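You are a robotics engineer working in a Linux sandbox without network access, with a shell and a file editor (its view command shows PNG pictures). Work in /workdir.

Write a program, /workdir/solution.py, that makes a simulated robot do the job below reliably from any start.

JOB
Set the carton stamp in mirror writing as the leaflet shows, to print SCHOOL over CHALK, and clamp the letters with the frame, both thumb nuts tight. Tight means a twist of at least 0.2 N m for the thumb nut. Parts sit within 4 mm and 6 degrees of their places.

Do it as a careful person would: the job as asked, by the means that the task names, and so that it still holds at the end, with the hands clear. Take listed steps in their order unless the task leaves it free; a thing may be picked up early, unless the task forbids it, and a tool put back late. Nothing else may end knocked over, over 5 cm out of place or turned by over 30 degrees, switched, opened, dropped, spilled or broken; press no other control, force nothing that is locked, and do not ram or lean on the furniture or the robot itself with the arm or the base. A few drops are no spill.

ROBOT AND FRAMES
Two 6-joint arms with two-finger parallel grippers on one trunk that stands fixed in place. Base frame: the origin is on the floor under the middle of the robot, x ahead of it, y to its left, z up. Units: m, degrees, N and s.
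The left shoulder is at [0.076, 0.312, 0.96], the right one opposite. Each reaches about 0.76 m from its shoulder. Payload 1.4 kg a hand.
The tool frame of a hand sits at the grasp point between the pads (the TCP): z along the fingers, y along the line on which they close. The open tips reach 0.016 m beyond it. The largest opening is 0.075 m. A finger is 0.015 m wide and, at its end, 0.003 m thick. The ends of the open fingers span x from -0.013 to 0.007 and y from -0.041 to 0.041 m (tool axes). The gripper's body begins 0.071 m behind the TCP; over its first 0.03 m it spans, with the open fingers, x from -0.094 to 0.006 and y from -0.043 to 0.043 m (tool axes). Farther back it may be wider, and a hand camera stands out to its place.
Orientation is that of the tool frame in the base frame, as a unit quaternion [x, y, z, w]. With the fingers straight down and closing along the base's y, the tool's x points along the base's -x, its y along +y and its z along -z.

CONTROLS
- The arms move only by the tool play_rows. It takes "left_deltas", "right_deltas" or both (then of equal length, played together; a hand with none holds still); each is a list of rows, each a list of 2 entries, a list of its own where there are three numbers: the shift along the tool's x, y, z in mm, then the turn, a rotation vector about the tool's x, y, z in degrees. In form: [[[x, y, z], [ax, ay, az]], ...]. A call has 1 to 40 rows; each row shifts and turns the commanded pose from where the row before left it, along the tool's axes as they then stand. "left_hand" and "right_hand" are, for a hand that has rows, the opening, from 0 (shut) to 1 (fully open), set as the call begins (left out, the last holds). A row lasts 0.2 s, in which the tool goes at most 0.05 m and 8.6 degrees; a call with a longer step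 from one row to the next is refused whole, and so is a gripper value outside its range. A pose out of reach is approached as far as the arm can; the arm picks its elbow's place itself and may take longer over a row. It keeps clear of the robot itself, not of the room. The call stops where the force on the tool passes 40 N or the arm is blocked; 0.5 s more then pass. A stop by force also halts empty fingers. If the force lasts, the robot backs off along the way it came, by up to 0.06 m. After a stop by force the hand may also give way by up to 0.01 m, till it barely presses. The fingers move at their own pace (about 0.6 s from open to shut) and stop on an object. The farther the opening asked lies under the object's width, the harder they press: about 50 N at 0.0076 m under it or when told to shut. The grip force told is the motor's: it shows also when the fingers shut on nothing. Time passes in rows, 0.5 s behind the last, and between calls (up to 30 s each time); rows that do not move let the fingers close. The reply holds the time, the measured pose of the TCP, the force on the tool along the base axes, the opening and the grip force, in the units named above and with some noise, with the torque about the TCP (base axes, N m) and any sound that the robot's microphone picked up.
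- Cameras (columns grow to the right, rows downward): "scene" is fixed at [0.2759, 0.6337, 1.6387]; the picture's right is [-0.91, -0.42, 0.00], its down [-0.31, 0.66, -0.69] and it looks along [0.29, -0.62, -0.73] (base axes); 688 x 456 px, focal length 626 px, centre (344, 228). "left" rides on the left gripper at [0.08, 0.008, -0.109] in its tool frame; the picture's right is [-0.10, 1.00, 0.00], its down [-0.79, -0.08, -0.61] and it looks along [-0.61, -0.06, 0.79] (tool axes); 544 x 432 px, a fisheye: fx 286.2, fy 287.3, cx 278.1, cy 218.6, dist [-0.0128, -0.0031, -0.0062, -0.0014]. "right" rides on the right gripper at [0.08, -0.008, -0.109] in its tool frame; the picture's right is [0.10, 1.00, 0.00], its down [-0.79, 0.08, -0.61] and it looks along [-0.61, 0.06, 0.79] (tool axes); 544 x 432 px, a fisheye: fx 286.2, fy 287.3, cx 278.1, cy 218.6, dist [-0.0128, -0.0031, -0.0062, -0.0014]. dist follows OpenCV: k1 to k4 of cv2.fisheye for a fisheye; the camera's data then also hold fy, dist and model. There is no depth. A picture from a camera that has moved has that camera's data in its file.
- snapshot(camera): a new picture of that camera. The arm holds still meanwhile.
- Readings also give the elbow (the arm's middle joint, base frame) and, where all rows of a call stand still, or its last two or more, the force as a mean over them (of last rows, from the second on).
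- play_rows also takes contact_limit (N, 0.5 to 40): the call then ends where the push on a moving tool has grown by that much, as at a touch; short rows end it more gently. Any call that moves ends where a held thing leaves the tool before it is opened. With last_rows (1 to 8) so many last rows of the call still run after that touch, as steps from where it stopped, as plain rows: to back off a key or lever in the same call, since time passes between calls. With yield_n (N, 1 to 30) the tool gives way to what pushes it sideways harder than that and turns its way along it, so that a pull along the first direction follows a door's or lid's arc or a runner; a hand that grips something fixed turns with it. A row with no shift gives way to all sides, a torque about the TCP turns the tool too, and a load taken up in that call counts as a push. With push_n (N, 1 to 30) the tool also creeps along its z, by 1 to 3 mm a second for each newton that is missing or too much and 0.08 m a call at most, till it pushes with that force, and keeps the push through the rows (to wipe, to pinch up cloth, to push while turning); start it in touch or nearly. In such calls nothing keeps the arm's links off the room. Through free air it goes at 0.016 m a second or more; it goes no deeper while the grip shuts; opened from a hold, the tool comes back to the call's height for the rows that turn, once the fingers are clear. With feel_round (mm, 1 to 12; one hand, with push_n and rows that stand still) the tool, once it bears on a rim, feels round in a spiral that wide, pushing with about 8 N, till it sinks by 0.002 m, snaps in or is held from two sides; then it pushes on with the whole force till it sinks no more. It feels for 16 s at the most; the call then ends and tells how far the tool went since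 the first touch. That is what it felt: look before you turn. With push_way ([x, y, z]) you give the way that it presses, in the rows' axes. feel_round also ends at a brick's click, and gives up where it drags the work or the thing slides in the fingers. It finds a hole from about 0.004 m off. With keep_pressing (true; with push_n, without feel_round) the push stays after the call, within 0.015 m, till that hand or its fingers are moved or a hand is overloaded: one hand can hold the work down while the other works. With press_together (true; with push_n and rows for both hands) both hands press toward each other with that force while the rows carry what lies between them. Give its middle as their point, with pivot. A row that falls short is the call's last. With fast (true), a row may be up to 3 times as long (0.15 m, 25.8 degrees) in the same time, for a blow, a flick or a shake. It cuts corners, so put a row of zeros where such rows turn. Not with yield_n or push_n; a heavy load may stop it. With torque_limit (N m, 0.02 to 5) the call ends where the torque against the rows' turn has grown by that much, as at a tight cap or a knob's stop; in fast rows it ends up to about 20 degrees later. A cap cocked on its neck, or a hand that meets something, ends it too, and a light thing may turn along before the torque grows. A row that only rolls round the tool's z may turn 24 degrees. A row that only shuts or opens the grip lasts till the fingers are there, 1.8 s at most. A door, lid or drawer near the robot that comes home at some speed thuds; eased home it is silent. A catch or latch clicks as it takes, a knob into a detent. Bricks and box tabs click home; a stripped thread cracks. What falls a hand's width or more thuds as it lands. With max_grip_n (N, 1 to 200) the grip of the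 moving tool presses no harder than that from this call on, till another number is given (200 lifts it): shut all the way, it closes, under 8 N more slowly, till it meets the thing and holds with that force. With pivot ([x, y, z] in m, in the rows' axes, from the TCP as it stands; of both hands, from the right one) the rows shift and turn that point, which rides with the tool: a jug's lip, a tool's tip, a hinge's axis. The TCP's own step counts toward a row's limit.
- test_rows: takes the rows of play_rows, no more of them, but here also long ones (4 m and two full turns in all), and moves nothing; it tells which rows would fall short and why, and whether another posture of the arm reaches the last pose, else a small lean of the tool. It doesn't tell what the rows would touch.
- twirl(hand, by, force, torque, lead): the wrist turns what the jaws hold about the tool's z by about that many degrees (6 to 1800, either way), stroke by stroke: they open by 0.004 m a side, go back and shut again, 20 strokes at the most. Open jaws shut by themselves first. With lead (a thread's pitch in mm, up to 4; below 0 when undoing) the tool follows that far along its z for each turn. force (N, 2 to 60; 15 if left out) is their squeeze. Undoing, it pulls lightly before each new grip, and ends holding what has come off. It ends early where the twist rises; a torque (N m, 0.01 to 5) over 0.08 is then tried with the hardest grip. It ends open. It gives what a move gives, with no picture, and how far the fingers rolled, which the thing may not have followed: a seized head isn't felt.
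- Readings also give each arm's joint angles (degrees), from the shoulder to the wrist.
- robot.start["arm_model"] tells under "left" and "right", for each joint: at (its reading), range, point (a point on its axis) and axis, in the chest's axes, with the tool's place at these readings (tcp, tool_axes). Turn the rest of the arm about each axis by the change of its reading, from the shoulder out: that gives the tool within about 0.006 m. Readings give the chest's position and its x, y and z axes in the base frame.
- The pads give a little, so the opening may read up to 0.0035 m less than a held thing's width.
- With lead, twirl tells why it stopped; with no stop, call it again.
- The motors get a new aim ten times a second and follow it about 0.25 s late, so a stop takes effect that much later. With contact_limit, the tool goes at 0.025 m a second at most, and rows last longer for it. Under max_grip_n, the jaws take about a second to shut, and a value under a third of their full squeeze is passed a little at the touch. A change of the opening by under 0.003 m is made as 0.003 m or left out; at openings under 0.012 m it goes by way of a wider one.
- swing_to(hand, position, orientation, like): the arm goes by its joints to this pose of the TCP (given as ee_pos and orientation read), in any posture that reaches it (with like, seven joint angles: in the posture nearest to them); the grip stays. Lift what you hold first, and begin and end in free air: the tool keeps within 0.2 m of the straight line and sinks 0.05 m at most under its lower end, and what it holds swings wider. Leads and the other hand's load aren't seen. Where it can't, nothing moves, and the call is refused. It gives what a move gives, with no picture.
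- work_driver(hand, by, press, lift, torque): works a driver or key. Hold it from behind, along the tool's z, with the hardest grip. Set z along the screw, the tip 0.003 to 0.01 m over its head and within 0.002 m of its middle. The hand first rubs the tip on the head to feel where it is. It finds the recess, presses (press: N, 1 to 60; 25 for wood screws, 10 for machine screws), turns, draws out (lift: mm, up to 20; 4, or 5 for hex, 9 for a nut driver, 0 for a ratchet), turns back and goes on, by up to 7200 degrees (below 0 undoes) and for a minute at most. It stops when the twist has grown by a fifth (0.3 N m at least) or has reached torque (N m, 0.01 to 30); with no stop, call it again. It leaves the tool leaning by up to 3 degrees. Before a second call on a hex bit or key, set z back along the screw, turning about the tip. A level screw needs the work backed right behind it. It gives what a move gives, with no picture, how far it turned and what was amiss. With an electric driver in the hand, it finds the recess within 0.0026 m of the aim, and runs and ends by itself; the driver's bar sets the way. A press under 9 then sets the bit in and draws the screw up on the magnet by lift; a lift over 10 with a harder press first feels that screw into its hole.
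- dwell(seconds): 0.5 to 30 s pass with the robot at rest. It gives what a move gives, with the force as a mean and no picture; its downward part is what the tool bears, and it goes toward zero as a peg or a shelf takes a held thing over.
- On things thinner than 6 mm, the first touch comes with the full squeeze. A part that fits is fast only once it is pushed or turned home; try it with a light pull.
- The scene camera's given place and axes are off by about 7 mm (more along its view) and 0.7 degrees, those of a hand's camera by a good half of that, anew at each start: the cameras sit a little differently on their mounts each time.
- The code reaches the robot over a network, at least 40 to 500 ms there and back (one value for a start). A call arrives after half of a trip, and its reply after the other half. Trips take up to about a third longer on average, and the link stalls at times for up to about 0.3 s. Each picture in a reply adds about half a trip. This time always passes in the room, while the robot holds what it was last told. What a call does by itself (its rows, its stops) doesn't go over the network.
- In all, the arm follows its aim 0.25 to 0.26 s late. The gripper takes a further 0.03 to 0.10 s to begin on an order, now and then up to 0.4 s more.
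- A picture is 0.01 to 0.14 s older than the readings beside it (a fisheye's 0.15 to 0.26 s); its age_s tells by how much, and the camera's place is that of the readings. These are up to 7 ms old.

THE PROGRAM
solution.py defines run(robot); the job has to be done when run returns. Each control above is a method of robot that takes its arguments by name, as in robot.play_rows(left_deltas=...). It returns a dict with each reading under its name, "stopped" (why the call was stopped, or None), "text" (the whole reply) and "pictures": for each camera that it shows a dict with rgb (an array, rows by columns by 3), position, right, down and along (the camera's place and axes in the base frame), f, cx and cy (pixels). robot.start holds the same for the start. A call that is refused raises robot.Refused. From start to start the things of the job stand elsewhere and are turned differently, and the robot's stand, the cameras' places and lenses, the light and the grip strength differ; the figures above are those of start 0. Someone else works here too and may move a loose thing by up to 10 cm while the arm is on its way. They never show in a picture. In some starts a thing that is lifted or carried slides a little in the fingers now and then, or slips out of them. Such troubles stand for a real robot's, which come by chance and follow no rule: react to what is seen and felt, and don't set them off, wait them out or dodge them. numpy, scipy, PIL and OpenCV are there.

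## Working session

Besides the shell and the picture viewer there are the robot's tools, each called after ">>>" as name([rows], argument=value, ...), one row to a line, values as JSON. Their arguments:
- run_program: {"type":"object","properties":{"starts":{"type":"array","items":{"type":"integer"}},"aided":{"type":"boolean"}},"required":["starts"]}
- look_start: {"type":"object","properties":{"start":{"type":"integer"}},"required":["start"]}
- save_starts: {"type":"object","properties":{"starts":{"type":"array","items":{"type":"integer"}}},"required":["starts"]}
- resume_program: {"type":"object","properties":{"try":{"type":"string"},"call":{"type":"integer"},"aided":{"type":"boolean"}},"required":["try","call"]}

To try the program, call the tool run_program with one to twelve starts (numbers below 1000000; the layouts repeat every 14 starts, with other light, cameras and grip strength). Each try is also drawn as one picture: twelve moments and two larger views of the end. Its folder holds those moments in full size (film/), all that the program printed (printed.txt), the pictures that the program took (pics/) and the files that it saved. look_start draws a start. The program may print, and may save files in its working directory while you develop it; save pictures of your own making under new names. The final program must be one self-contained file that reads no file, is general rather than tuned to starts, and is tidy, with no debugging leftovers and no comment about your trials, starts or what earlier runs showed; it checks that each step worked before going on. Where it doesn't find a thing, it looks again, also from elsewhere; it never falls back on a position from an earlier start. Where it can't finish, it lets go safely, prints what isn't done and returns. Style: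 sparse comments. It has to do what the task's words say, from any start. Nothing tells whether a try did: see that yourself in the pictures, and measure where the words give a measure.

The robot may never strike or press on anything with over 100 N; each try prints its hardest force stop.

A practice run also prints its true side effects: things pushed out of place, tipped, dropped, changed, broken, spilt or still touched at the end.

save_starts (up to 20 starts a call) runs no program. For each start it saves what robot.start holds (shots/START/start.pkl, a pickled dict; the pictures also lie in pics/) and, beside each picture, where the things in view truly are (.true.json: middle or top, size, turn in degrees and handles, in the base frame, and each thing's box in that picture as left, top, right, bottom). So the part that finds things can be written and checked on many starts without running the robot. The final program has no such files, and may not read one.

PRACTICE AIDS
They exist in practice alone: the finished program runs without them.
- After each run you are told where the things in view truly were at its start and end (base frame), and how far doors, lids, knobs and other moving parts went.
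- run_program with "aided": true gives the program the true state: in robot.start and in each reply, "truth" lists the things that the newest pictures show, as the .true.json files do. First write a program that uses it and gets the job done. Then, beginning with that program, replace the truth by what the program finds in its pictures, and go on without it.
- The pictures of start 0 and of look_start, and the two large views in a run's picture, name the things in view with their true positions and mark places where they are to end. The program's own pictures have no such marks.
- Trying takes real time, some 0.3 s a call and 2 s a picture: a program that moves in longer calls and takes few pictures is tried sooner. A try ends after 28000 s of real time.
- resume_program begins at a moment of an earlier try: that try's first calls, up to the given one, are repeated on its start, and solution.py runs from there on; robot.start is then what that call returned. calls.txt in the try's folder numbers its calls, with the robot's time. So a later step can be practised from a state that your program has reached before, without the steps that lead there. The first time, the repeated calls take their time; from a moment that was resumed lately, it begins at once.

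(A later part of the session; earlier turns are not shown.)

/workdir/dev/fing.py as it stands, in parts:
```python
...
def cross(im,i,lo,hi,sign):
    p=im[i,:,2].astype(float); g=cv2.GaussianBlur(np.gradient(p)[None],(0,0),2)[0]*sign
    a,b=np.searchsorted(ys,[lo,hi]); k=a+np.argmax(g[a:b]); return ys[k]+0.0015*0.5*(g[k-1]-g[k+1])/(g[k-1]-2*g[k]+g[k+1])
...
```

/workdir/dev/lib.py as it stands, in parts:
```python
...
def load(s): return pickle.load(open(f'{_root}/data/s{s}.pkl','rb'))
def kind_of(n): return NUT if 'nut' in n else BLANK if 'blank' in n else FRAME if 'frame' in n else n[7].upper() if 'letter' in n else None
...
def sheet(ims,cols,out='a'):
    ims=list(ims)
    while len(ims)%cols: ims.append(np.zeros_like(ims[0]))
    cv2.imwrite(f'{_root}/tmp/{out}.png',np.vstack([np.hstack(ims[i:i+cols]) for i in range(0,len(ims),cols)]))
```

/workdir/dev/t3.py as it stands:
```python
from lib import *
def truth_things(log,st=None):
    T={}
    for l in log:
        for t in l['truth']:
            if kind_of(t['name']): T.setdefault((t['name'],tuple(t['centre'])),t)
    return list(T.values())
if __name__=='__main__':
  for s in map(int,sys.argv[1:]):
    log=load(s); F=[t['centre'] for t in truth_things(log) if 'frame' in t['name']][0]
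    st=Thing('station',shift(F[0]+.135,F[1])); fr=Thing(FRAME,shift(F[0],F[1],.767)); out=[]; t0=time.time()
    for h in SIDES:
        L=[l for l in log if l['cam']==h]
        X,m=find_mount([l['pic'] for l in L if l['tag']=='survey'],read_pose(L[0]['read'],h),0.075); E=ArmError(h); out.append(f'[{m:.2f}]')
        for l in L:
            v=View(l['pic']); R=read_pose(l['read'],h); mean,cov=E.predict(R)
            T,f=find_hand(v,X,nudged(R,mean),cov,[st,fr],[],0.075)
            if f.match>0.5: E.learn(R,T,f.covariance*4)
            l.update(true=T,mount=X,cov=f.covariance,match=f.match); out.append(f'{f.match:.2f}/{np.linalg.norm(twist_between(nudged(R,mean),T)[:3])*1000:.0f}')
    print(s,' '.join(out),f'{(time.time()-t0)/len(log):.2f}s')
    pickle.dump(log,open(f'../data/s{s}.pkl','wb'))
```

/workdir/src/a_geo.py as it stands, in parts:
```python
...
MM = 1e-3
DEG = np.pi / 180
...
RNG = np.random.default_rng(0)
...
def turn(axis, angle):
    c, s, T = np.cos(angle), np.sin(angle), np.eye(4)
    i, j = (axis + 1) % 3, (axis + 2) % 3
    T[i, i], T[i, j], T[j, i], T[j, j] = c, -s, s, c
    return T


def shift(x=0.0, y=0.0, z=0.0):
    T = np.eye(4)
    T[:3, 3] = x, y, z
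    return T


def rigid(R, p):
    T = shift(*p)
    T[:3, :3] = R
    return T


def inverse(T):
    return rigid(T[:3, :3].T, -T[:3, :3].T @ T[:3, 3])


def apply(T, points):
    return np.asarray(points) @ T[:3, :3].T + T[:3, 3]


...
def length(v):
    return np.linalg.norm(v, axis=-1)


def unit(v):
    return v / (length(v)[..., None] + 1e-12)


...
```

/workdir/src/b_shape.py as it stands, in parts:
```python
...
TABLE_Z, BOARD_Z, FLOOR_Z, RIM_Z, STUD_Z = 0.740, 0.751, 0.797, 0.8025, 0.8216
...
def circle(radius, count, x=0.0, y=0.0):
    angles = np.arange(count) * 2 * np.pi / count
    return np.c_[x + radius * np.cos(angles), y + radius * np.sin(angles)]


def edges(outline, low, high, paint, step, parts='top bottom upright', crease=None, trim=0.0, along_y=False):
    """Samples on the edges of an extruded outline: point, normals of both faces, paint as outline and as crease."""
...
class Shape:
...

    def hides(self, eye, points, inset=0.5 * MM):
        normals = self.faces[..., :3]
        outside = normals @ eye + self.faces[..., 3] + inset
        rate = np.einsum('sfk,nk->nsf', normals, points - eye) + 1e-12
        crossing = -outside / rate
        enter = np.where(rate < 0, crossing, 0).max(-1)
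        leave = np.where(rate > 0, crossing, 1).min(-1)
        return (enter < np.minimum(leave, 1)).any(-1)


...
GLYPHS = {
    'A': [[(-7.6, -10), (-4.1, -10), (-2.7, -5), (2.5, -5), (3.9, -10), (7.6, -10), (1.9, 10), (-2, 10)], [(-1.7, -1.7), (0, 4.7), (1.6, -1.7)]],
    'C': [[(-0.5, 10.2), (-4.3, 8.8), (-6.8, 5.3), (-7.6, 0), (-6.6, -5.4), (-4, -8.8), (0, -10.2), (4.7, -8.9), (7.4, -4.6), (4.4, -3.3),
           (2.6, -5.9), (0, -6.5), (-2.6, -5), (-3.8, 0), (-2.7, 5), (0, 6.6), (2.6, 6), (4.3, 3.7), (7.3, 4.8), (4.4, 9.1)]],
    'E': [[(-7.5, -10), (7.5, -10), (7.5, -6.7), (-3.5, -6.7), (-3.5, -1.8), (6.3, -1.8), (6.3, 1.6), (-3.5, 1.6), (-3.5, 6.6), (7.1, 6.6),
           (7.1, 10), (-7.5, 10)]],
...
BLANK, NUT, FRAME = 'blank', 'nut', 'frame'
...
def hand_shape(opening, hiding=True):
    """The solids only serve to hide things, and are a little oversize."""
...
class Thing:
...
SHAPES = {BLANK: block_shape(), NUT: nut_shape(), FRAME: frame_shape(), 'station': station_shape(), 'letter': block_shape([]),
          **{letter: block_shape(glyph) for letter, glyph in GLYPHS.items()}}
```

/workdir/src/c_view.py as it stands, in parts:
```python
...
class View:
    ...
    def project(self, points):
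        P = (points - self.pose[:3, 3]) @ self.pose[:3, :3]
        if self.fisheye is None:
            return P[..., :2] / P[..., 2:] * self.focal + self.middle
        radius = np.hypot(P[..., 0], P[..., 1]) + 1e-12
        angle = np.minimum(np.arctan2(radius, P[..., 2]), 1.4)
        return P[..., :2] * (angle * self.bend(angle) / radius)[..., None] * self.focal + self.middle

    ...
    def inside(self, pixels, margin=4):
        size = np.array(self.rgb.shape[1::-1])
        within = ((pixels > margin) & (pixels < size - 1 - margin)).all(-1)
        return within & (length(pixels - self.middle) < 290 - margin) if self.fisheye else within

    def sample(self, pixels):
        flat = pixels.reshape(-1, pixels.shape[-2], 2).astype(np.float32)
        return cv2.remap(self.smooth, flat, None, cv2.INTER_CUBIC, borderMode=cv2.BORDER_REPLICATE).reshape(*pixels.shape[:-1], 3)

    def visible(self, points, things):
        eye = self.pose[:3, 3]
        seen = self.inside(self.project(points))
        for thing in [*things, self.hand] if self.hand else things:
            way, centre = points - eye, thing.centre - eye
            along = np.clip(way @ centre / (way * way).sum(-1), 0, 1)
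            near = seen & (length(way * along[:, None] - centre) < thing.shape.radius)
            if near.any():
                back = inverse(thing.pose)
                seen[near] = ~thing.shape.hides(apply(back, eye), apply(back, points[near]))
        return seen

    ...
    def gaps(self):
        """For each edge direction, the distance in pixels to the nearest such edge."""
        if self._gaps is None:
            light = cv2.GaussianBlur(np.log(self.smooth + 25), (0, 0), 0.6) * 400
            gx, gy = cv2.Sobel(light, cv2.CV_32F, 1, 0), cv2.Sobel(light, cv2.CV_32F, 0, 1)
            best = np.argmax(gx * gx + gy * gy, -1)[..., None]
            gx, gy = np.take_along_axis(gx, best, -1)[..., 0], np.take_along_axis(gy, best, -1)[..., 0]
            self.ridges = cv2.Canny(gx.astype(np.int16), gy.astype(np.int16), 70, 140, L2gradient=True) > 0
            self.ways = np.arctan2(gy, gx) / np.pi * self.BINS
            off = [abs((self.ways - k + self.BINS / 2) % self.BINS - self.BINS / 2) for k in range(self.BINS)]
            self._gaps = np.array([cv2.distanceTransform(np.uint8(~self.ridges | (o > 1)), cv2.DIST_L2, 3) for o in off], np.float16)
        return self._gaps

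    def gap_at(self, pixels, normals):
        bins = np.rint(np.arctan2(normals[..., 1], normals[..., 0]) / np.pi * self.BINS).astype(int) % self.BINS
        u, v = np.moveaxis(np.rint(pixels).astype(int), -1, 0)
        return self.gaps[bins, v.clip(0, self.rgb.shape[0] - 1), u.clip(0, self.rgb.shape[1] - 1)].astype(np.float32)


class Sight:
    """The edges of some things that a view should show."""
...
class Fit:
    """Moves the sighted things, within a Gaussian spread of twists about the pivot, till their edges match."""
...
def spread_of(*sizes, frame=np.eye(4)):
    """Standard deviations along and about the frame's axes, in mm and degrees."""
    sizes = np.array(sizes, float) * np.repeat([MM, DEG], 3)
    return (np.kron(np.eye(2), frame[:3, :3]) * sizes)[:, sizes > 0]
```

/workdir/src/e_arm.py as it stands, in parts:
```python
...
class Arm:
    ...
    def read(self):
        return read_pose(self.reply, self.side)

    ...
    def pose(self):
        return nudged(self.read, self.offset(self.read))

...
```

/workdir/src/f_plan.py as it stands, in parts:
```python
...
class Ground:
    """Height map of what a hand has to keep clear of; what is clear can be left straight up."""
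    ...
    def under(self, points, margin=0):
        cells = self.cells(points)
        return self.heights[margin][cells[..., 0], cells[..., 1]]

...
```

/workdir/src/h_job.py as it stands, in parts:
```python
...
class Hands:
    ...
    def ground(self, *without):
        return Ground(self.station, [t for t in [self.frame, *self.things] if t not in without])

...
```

View /workdir/tmp/a.png

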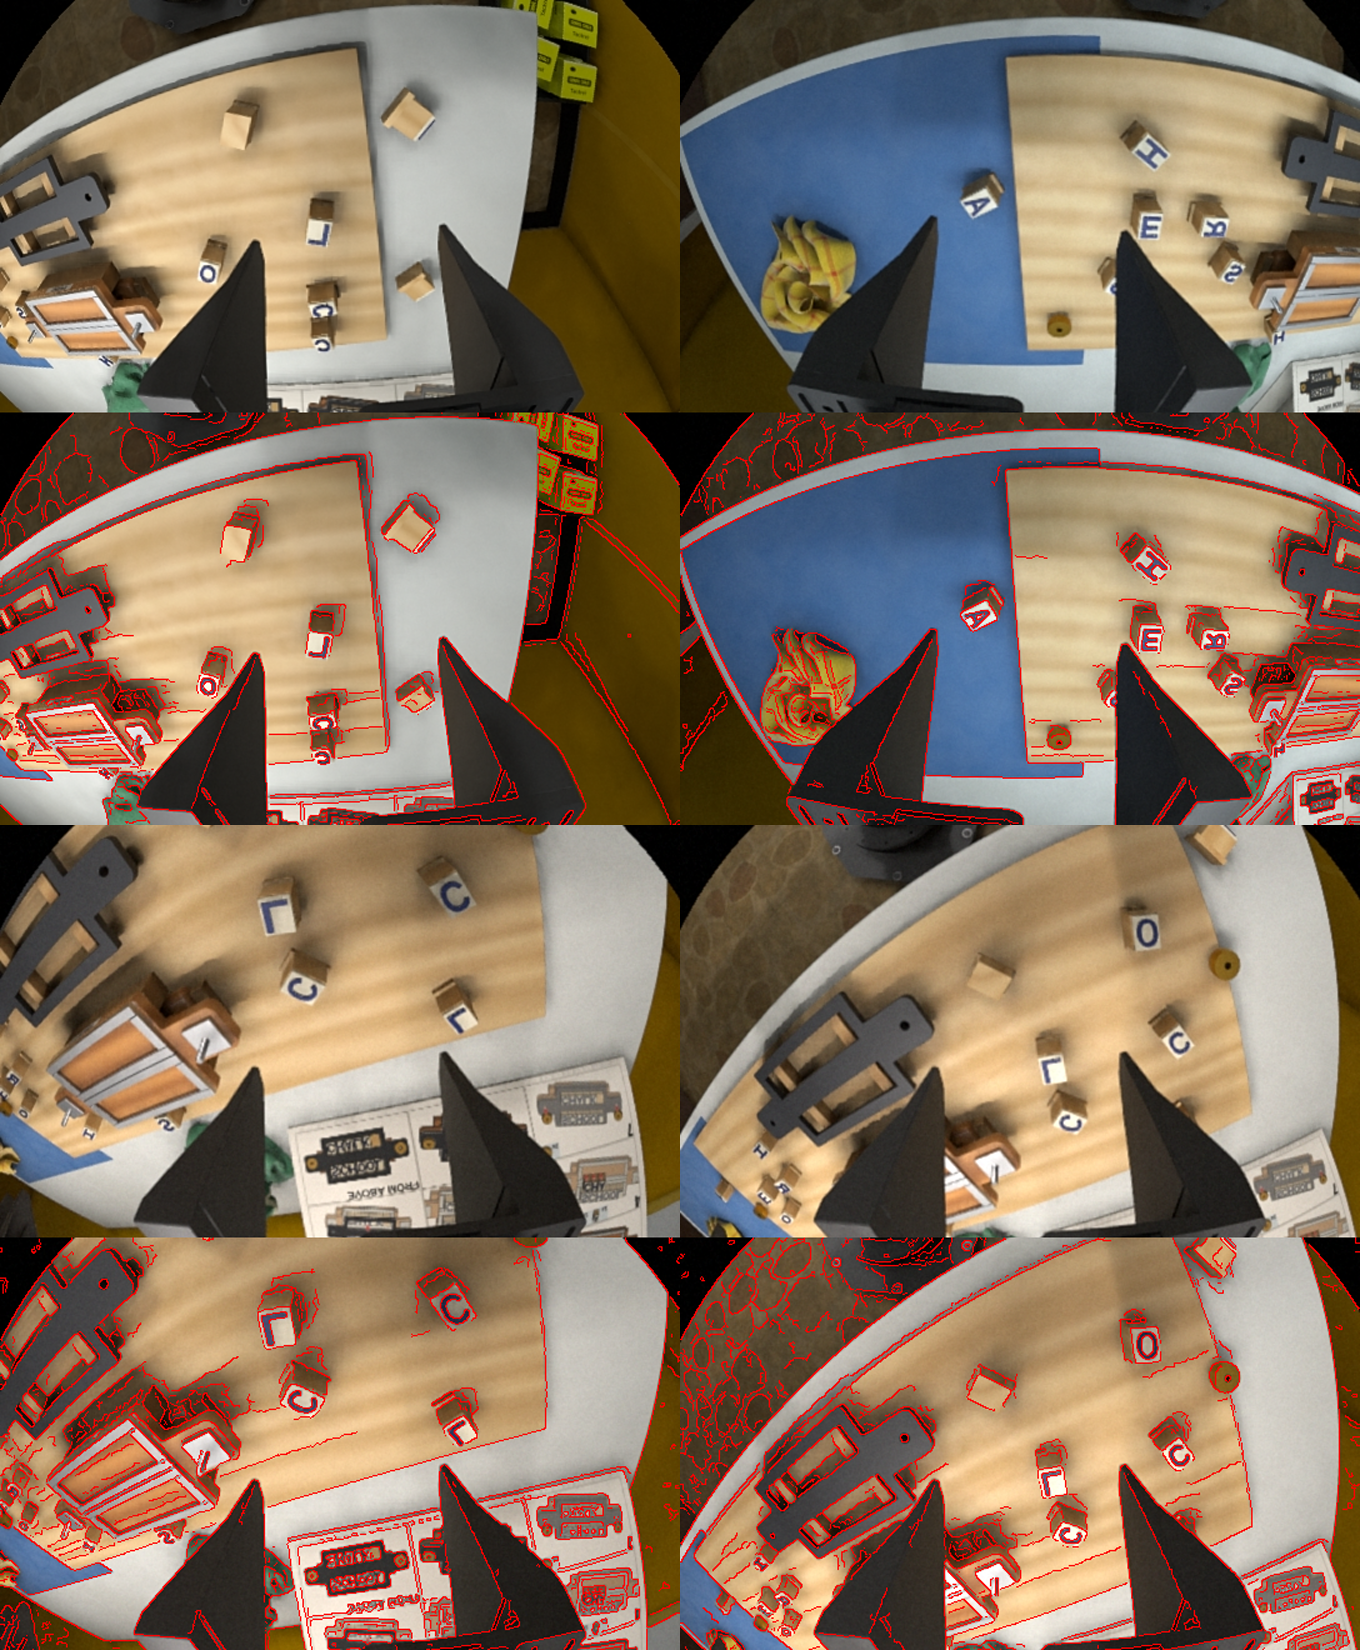

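```bash
cd /workdir && cat > src/g_find.py <<'E'
# ---------------------------------------------------------------- finding things

def edge_scores(view, shape, poses, offsets, count=70):
    """How close the edges of a shape lie to those of the picture, for each pose and offset: sum of hits, and samples."""
    rows = shape.edges[RNG.permutation(len(shape.edges))[:2 * count]]
    back = poses[:, :3, :3].swapaxes(1, 2)
    points, first, second = rows[:, :3] @ back + poses[:, None, :3, 3], rows[:, 3:6] @ back, rows[:, 6:9] @ back
    toward = view.pose[:3, 3] - points
    a, b = (first * toward).sum(-1), (second * toward).sum(-1)
    shown = (a * b < 0) & (rows[:, 11] == 0) | (np.minimum(a, b) > 0) & (rows[:, 10] >= 0)
    shown &= view.inside(view.project(points))
    owner, points, tangents = np.nonzero(shown)[0], points[shown], np.cross(first[shown], second[shown])
    pixels, middle = view.project(points), poses[:, :3, 3].mean(0)
    normals = (view.project(points + tangents * 1e-4) - pixels)[:, ::-1] * (1, -1)
    moves = view.project(middle + offsets) - view.project(middle)
    gaps = view.gap_at(np.float32(pixels[:, None]) + np.float32(moves), normals[:, None])
    total = np.zeros((len(poses), len(offsets)))
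    np.add.at(total, owner, 1 / (1 + (gaps / 1.8) ** 2))
    return total, np.bincount(owner, minlength=len(poses))[:, None]


PLATE_GRID = np.stack(np.meshgrid(np.arange(-11.5, 11.6, 0.5), np.arange(-8.75, 8.8, 0.5), [30.2], indexing='ij'), -1).reshape(47, 36, 3) * MM


def standard(a):
    a = a - a.mean((-2, -1), keepdims=True)
    return a / (np.sqrt((a * a).sum((-2, -1), keepdims=True)) + 1e-9)


def stencil(glyph):
    canvas = np.zeros((47 * 4, 36 * 4), np.float32)
    cv2.fillPoly(canvas, [np.int32((np.array(outline) * 8 + (71.5, 93.5)) * 16) for outline in glyph], 1, shift=4)
    return standard(cv2.GaussianBlur(cv2.resize(canvas, (36, 47), interpolation=cv2.INTER_AREA), (0, 0), 1.3))


STENCILS = np.array([[stencil(glyph), stencil(glyph)[::-1, ::-1]] for glyph in GLYPHS.values()])


def read_glyph(views, thing, others):
    """The likeliest letter on a block, whether it stands the other way round, and how well it agrees."""
    agreement, total = 0, 1e-9
    for view in views:
        toward = view.pose[:3, 3] - apply(thing.pose, PLATE_GRID[23, 18])
        facing = unit(toward) @ thing.pose[:3, 2]
        if facing > 0.3 and view.visible(apply(thing.pose, PLATE_GRID[6::17, 5::13].reshape(-1, 3)), others).all():
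            plates = [apply(thing.pose, PLATE_GRID + (x, y, 0)) for x in (-MM, 0, MM) for y in (-MM, 0, MM)]
            colours = view.sample(view.project(np.array(plates)))
            ink = standard(0.5 * colours[..., 2] - colours[..., 0] - 0.5 * colours[..., 1])
            weight = (facing / length(toward)) ** 4
            agreement, total = agreement + weight * np.einsum('sij,gtij->sgt', ink, STENCILS).max(0), total + weight
    agreement = np.broadcast_to(agreement / total, STENCILS.shape[:2])
    letter, turned = np.unravel_index(np.argmax(agreement), agreement.shape)
    return list(GLYPHS)[letter], bool(turned), agreement


def brassiness(views, thing, others):
    """How far the colour of a thing's middle is from grey toward yellow, compared with the board's."""
    return 0


def refit(views, thing, others, spread, pivot=None, search=800):
    """Corrects a thing's pose."""
    pivot = thing.centre if pivot is None else pivot
    for stage in ((search, (4, 3, 2, 1.5) if search else (2.5, 2, 1.5)), (0, (2, 1.5))):
        fit = Fit([Sight(view, [thing], others) for view in views], pivot, spread, *stage)
        thing.pose = fit.motion @ thing.pose
    return fit


def lying(rest, turns):
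    return np.array([turn(2, yaw) @ rest for yaw in np.arange(0, turns, 10) * DEG])


SIDE, OVER = turn(0, np.pi / 2), turn(0, np.pi)
ANYHOW = np.array([rigid(R, (0, 0, 0)) for R in Rotation.random(1200, 1).as_matrix()])
# Kind, orientations, how much evidence that needs, and whether it then lies flat.
USUAL = [('letter', lying(np.eye(4), 180), 0, True), (BLANK, lying(np.eye(4), 180), 0, True), (NUT, lying(np.eye(4), 1), 0, True)]
UNUSUAL = [(NUT, lying(OVER, 1), 0.03, True), (NUT, lying(SIDE, 360), 0.02, True), (NUT, ANYHOW[:250], 0.04, False),
           *((kind, lying(rest, turns), 0.02, True) for kind in ('letter', BLANK)
             for rest, turns in ((SIDE, 360), (turn(1, 98.6 * DEG), 360), (OVER, 180))),
           ('letter', ANYHOW, 0.04, False), (BLANK, ANYHOW, 0.04, False)]
OFFSETS = np.array([(x, y, 0) for x in np.arange(-12.5, 13, 2.5) for y in np.arange(-12.5, 13, 2.5) if np.hypot(x, y) < 14]) * MM


def candidates(views, seed, levels, ways, others):
    """The best fitting thing for each way of lying near the seed, with its merit."""
    found = []
    for (kind, turns, doubt, flat), level in itertools.product(ways, levels if ways is USUAL else levels):
        if not flat and level != min(levels):
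            continue
        shape, poses = SHAPES[kind], turns.copy()
        poses[:, :2, 3] = seed[:2] - (turns[:, :3, :3] @ shape.centre)[:, :2]
        poses[:, 2, 3] = level - (turns[:, 2, :3] @ shape.corners.T).min(1)
        scores = [edge_scores(view, shape, poses, OFFSETS, 70 if flat else 45) for view in views[:3]]
        scores = sum(total for total, _ in scores) / (sum(count for _, count in scores) + 10)
        for k in np.argsort(-scores.max(1))[:2 if flat else 5]:
            thing = Thing(kind, shift(*OFFSETS[np.argmax(scores[k])]) @ poses[k])
            spread = spread_of(2, 2, 0.4, 0.5, 0.5, 5) if flat else spread_of(2, 2, 1.5, 8, 8, 8)
            fit = refit(views, thing, others, spread, search=0 if flat else 600)
            thing.match, thing.count = fit.match, len(fit.hits)
            found.append((fit.match - doubt, thing))
    return found


def seeds(views, station, ground, known):
    """Places where every picture shows edges running in many directions."""
    x, y = np.meshgrid(np.arange(-0.235, 0.15, 0.004), np.arange(-0.48, 0.48, 0.004), indexing='ij')
    points = apply(station.pose, np.stack([x, y, 0 * x], -1)).reshape(-1, 3)
    points[:, 2] = ground.under(points) + 0.012
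    total, weights = np.zeros(len(points)), np.zeros(len(points))
    for view in views:
        away = length(points - view.pose[:3, 3])
        seen = (away < 0.36) & (view.pose[2, 3] - points[:, 2] > 0.3 * away)
        seen[seen] = view.visible(points[seen], known)
        u, v = np.rint(view.project(points[seen])).astype(int).T
        gaps = view.gaps[:, v, u].astype(np.float32) * away[seen] / view.focal[0]
        total[seen] += np.exp(-(gaps / 0.016) ** 2).mean(0) / away[seen] ** 2
        weights[seen] += 1 / away[seen] ** 2
    heat = cv2.GaussianBlur((total / (weights + 2)).reshape(x.shape), (0, 0), 1.5)
    peaks = ((heat == cv2.dilate(heat, np.ones((7, 7)))) & (heat > 0.35)).ravel()
    return points[peaks][np.argsort(-heat.ravel()[peaks])], heat


E
cd dev && cat > d1.py <<'E'
from lib import *
from t3 import truth_things
def scene(s,tags=('survey',)):
    log=load(s); TT=truth_things([l for l in log if l['tag']=='survey']); F=[t['centre'] for t in TT if 'frame' in t['name']][0]
    st=Thing('station',shift(F[0]+.135,F[1])); fr=Thing(FRAME,shift(F[0],F[1],.767)); V=[]
    for l in log:
        if tags is None or l['tag'] in tags:
            v=View(l['pic']); v.pose=l['true']@l['mount']; v.hand=Thing('hand',l['true'],hand_shape(.075)); v.tag=l['tag']; V.append(v)
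    return st,fr,V,[t for t in TT if 'frame' not in t['name']]
if __name__=='__main__':
  ims=[]
  for s in map(int,sys.argv[1:]):
    st,fr,V,TT=scene(s); t0=time.time(); P,heat=seeds(V,st,Ground(st,[fr]),[st,fr])
    D=np.array([[length((p-t['centre'])[:2]) for p in P] for t in TT])
    print(s,len(P),f'{time.time()-t0:.1f}s',' '.join(f"{kind_of(t['name'])[0]}{d*1e3:.0f}" for t,d in zip(TT,D.min(1))))
    im=cv2.applyColorMap(np.uint8(np.clip(heat,0,1)*255),cv2.COLORMAP_JET); im=cv2.resize(im,None,fx=3,fy=3,interpolation=0)
    c=lambda p:(int((p[1]-st.pose[1,3]+.48)/.004*3+1),int((p[0]-st.pose[0,3]+.235)/.004*3+1))
    for t in TT: cv2.circle(im,c(t['centre']),10,(255,255,255),1)
    for p in P: cv2.circle(im,c(p),2,(0,0,0),-1)
    ims.append(im)
  sheet(ims[:6],2)
E
OMP_NUM_THREADS=1 OPENBLAS_NUM_THREADS=1 python d1.py 0 1 5 8 12 13 2 3 4 6 7 9 10 11
```

```text
0 89 0.7s S17 C7 H11 O6 O16 L17 C8 H4 A11 L14 K7 b20 n1 n4 E6 R6
1 77 0.6s S13 C12 H11 O13 O12 L12 C7 H18 A12 L12 K15 b17 n3 n0 E11 R7
5 78 0.7s S13 C14 H11 O15 O7 L8 C12 H6 A13 L15 K18 b15 n1 n4 E7 R2
8 74 0.7s S17 C9 H16 O13 O10 L16 C10 H7 A15 L7 K14 b15 n3 n1 E10 R6
12 74 0.7s S13 C9 H12 O18 O14 L12 C15 H5 A4 L9 K6 b16 n1 n1 E6 R2
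13 77 0.7s S8 C11 H9 O4 O9 L12 C11 H6 A9 L18 K14 b13 n4 n1 E6 R6
2 66 0.7s S9 C17 H7 O11 O13 L18 C19 H9 A9 L22 K3 b16 n1 n2 E10 R6
3 72 0.7s S12 C10 H13 O49 O6 L11 C16 H15 A10 L7 K9 b14 n3 n2 E7 R7
4 69 0.6s S13 C18 H10 O15 O15 L15 C6 H2 A9 L15 K20 b18 n2 n1 E10 R11
6 73 0.6s S11 C9 H16 O16 O8 L11 C20 H9 A13 L7 K6 b20 n1 n1 E6 R6
7 80 0.6s S14 C19 H16 O18 O13 L7 C7 H2 A3 L9 K4 b18 n1 n1 E10 R6
9 88 0.6s S14 C13 H7 O11 O8 L10 C9 H14 A12 L11 K16 b18 n0 n1 E6 R6
10 74 0.7s S10 C10 H12 O10 O10 L13 C13 H16 A8 L9 K10 b12 n1 n2 E4 R4
11 75 0.7s S15 C10 H11 O13 O45 L13 C13 H6 A7 L12 K15 b15 n1 n1 E6 R7
```

View /workdir/tmp/a.png

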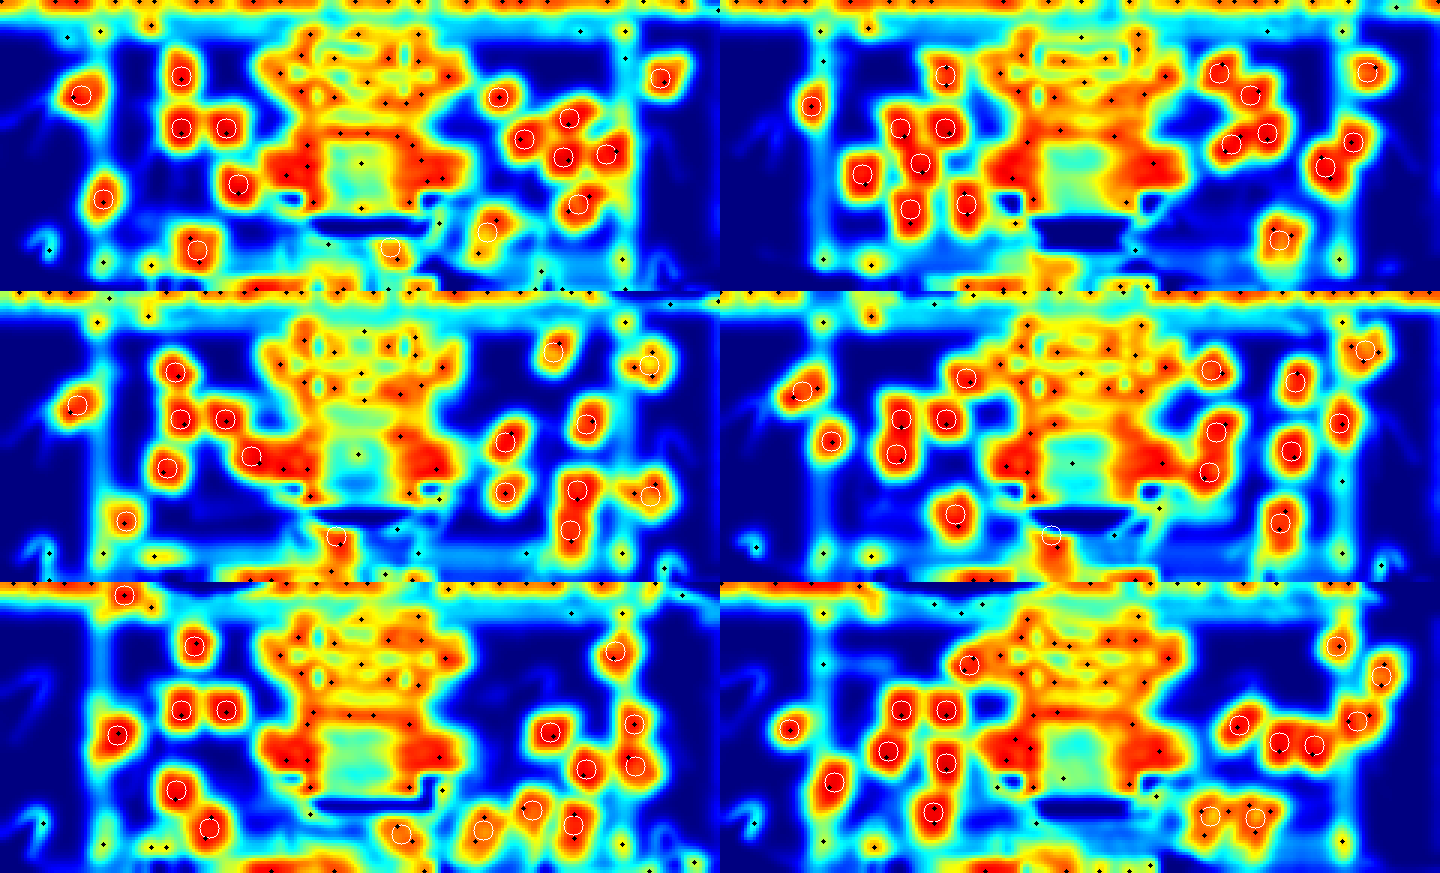

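```bash
cd /workdir && python - <<'E'
p='src/c_view.py'; s=open(p).read()
s=s.replace("def visible(self, points, things):","def visible(self, points, things, inset=0.5 * MM):")
s=s.replace("< thing.shape.radius)","< thing.shape.radius - inset)")
s=s.replace("apply(back, points[near]))","apply(back, points[near]), inset)")
s=s.replace("            self.ways = np.arctan2","            self.steepness = np.hypot(gx, gy)\n            self.ways = np.arctan2")
open(p,'w').write(s)
p='src/b_shape.py'; s=open(p).read()
s=s.replace("def hides(self, eye, points, inset=0.5 * MM):","def hides(self, eye, points, inset):")
open(p,'w').write(s)
p='src/g_find.py'; s=open(p).read()
a=s.index("def brassiness"); b=s.index("def refit"); s=s[:a]+s[b:]
s=s[:s.index("def seeds(")]+'''class Clutter:
    """Where on the table the pictures show edges of many directions that no known thing accounts for."""
    CELL, LOW, SIZE, LEVEL = 0.004, np.array([-0.236, -0.48]), np.array([94, 240]), BOARD_Z + 0.012

    def __init__(self, views, station, known):
        cells = np.moveaxis(np.indices(self.SIZE), 0, -1).reshape(-1, 2)
        self.places = apply(station.pose, np.c_[self.LOW + cells * self.CELL, np.full(len(cells), self.LEVEL)])
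        self.untried, self.votes = np.ones(len(cells), bool), []
        for view in views:
            eye, away = view.pose[:3, 3], length(self.places - view.pose[:3, 3])
            weight = (away < 0.36) * view.visible(self.places, known, -2 * MM) / away ** 2
            pixels = np.argwhere(view.gaps.min(0) == 0)
            rays = view.rays(pixels[:, ::-1])
            reach = (self.LEVEL - eye[2]) / np.minimum(rays[:, 2], -0.01)
            points = eye + rays * reach[:, None]
            cell = np.rint((apply(inverse(station.pose), points)[:, :2] - self.LOW) / self.CELL).astype(int)
            keep = (cell >= 0).all(1) & (cell < self.SIZE).all(1) & (reach < 0.38)
            keep[keep] = view.visible(points[keep], known, -3 * MM)
            v, u = pixels[keep].T
            mass = np.minimum(view.steepness[v, u] / 300, 1) ** 2 * reach[keep] / view.focal[0] / MM
            self.votes.append([view, weight, points[keep], cell[keep] @ (self.SIZE[1], 1), mass, np.exp(2j * np.pi * view.ways[v, u] / view.BINS)])

    def explain(self, thing):
        self.untried &= length((self.places - thing.centre)[:, :2]) > 0.02
        for view, _, points, _, mass, _ in self.votes:
            eye = view.pose[:3, 3]
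            mass *= view.visible(points + (points - eye) * 0.2, [thing], -3 * MM)

    def hottest(self):
        total = weights = 0
        for _, weight, _, cell, mass, phase in self.votes:
            sums = [cv2.GaussianBlur(np.bincount(cell, mass * part, len(weight)).reshape(self.SIZE) * 1.0, (0, 0), 2.8).ravel()
                    for part in (1, phase.real, phase.imag)]
            total, weights = total + weight * np.sqrt(np.maximum(sums[0] - np.hypot(*sums[1:]), 0)), weights + weight
        self.heat = total / (weights + 3) * self.untried
        k = np.argmax(self.heat)
        self.untried &= length(self.places - self.places[k]) > 0.016
        return self.places[k], self.heat[k]


'''
open(p,'w').write(s)
p='dev/d1.py'; s=open(p).read()
s=s.replace("P,heat=seeds(V,st,Ground(st,[fr]),[st,fr])","C=Clutter(V,st,[st,fr]); C.hottest(); heat=C.heat.reshape(C.SIZE)/1.3; pk=((heat==cv2.dilate(heat,np.ones((7,7))))&(heat>.2)).ravel(); P=C.places[pk]")
s=s.replace('{d*1e3:.0f}" for t,d in zip(TT,D.min(1))','{d*1e3:.0f}/{h:.1f}" for t,d,h in zip(TT,D.min(1),C.heat[pk][D.argmin(1)])')
open(p,'w').write(s)
E
cd dev; OMP_NUM_THREADS=1 OPENBLAS_NUM_THREADS=1 python d1.py 0 1 5 8 12 13 2 3 4 6 7 9 10 11
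```

```text
0 58 1.3s S19/0.9 C6/1.4 H7/1.3 O8/1.4 O13/1.1 L11/1.2 C4/1.4 H9/1.2 A9/1.2 L9/1.5 K8/1.2 b12/0.9 n4/1.2 n9/1.1 E1/1.4 R6/1.3
1 55 1.2s S4/1.2 C5/1.4 H8/1.3 O7/1.4 O6/1.4 L8/1.1 C5/1.3 H13/1.0 A10/1.1 L2/1.4 K6/1.3 b9/1.0 n6/1.3 n14/1.0 E13/1.3 R5/1.4
5 49 1.2s S7/1.4 C9/1.3 H10/1.0 O2/1.3 O7/1.4 L6/1.2 C11/1.3 H6/1.4 A11/1.3 L16/1.0 K18/1.0 b12/1.0 n8/1.1 n4/1.1 E4/1.3 R6/1.4
8 53 1.1s S22/1.1 C1/1.4 H11/1.1 O8/1.4 O7/1.3 L4/1.2 C16/1.2 H5/1.2 A1/1.3 L10/1.2 K11/1.1 b10/0.9 n9/1.2 n5/1.2 E5/1.4 R6/1.3
12 51 1.2s S9/1.2 C7/1.4 H9/1.2 O18/0.9 O4/1.3 L16/1.0 C4/1.3 H6/1.3 A6/1.4 L8/1.2 K8/1.3 b12/0.9 n11/1.2 n6/1.2 E5/1.4 R6/1.3
13 44 1.2s S7/1.3 C10/1.3 H7/1.2 O1/1.2 O5/1.3 L14/1.1 C2/1.4 H7/1.1 A3/1.2 L21/1.0 K9/0.9 b16/1.2 n10/1.2 n12/1.2 E5/1.4 R6/1.3
2 49 1.2s S4/1.3 C16/1.1 H3/1.3 O9/1.3 O5/1.4 L6/1.2 C8/1.3 H4/1.3 A6/1.2 L13/0.9 K2/1.4 b13/1.2 n8/1.2 n3/1.2 E9/1.4 R4/1.3
3 46 1.1s S15/1.4 C9/1.4 H5/1.1 O13/1.4 O3/1.3 L4/1.2 C12/1.2 H14/1.1 A2/1.3 L3/1.2 K6/1.2 b8/1.1 n42/1.2 n7/1.2 E6/1.3 R6/1.3
4 49 1.2s S9/1.3 C17/0.7 H8/1.2 O9/1.3 O19/1.0 L12/1.4 C6/1.4 H6/1.2 A9/1.3 L3/1.3 K19/0.9 b19/1.1 n9/1.1 n1/1.0 E5/1.4 R12/1.3
6 47 1.3s S5/1.4 C3/1.4 H10/1.1 O10/1.2 O9/1.4 L9/1.3 C16/1.0 H5/1.4 A8/1.3 L10/1.1 K10/1.2 b15/0.9 n9/1.0 n6/1.2 E5/1.4 R1/1.3
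7 55 1.2s S21/1.1 C9/1.1 H6/1.1 O12/1.1 O3/1.3 L6/1.3 C6/1.4 H5/1.3 A10/1.3 L5/1.2 K14/1.1 b7/1.1 n5/1.1 n4/1.2 E5/1.5 R6/1.4
9 51 1.3s S10/1.3 C4/1.3 H8/1.3 O7/1.5 O5/1.4 L18/0.9 C8/1.2 H9/1.1 A9/1.3 L15/1.3 K12/0.8 b15/1.2 n5/1.2 n5/1.2 E1/1.4 R6/1.4
10 52 1.2s S6/1.3 C10/1.3 H4/1.2 O9/1.3 O8/1.1 L6/1.4 C9/1.3 H16/0.9 A7/1.3 L5/1.2 K5/1.3 b15/1.0 n7/1.0 n5/1.1 E1/1.4 R1/1.3
11 50 1.3s S10/1.1 C5/1.4 H6/1.2 O10/1.0 O5/1.4 L5/1.2 C6/1.4 H9/1.3 A3/1.4 L4/1.3 K10/1.2 b13/1.0 n9/1.1 n5/1.2 E1/1.4 R5/1.4
```

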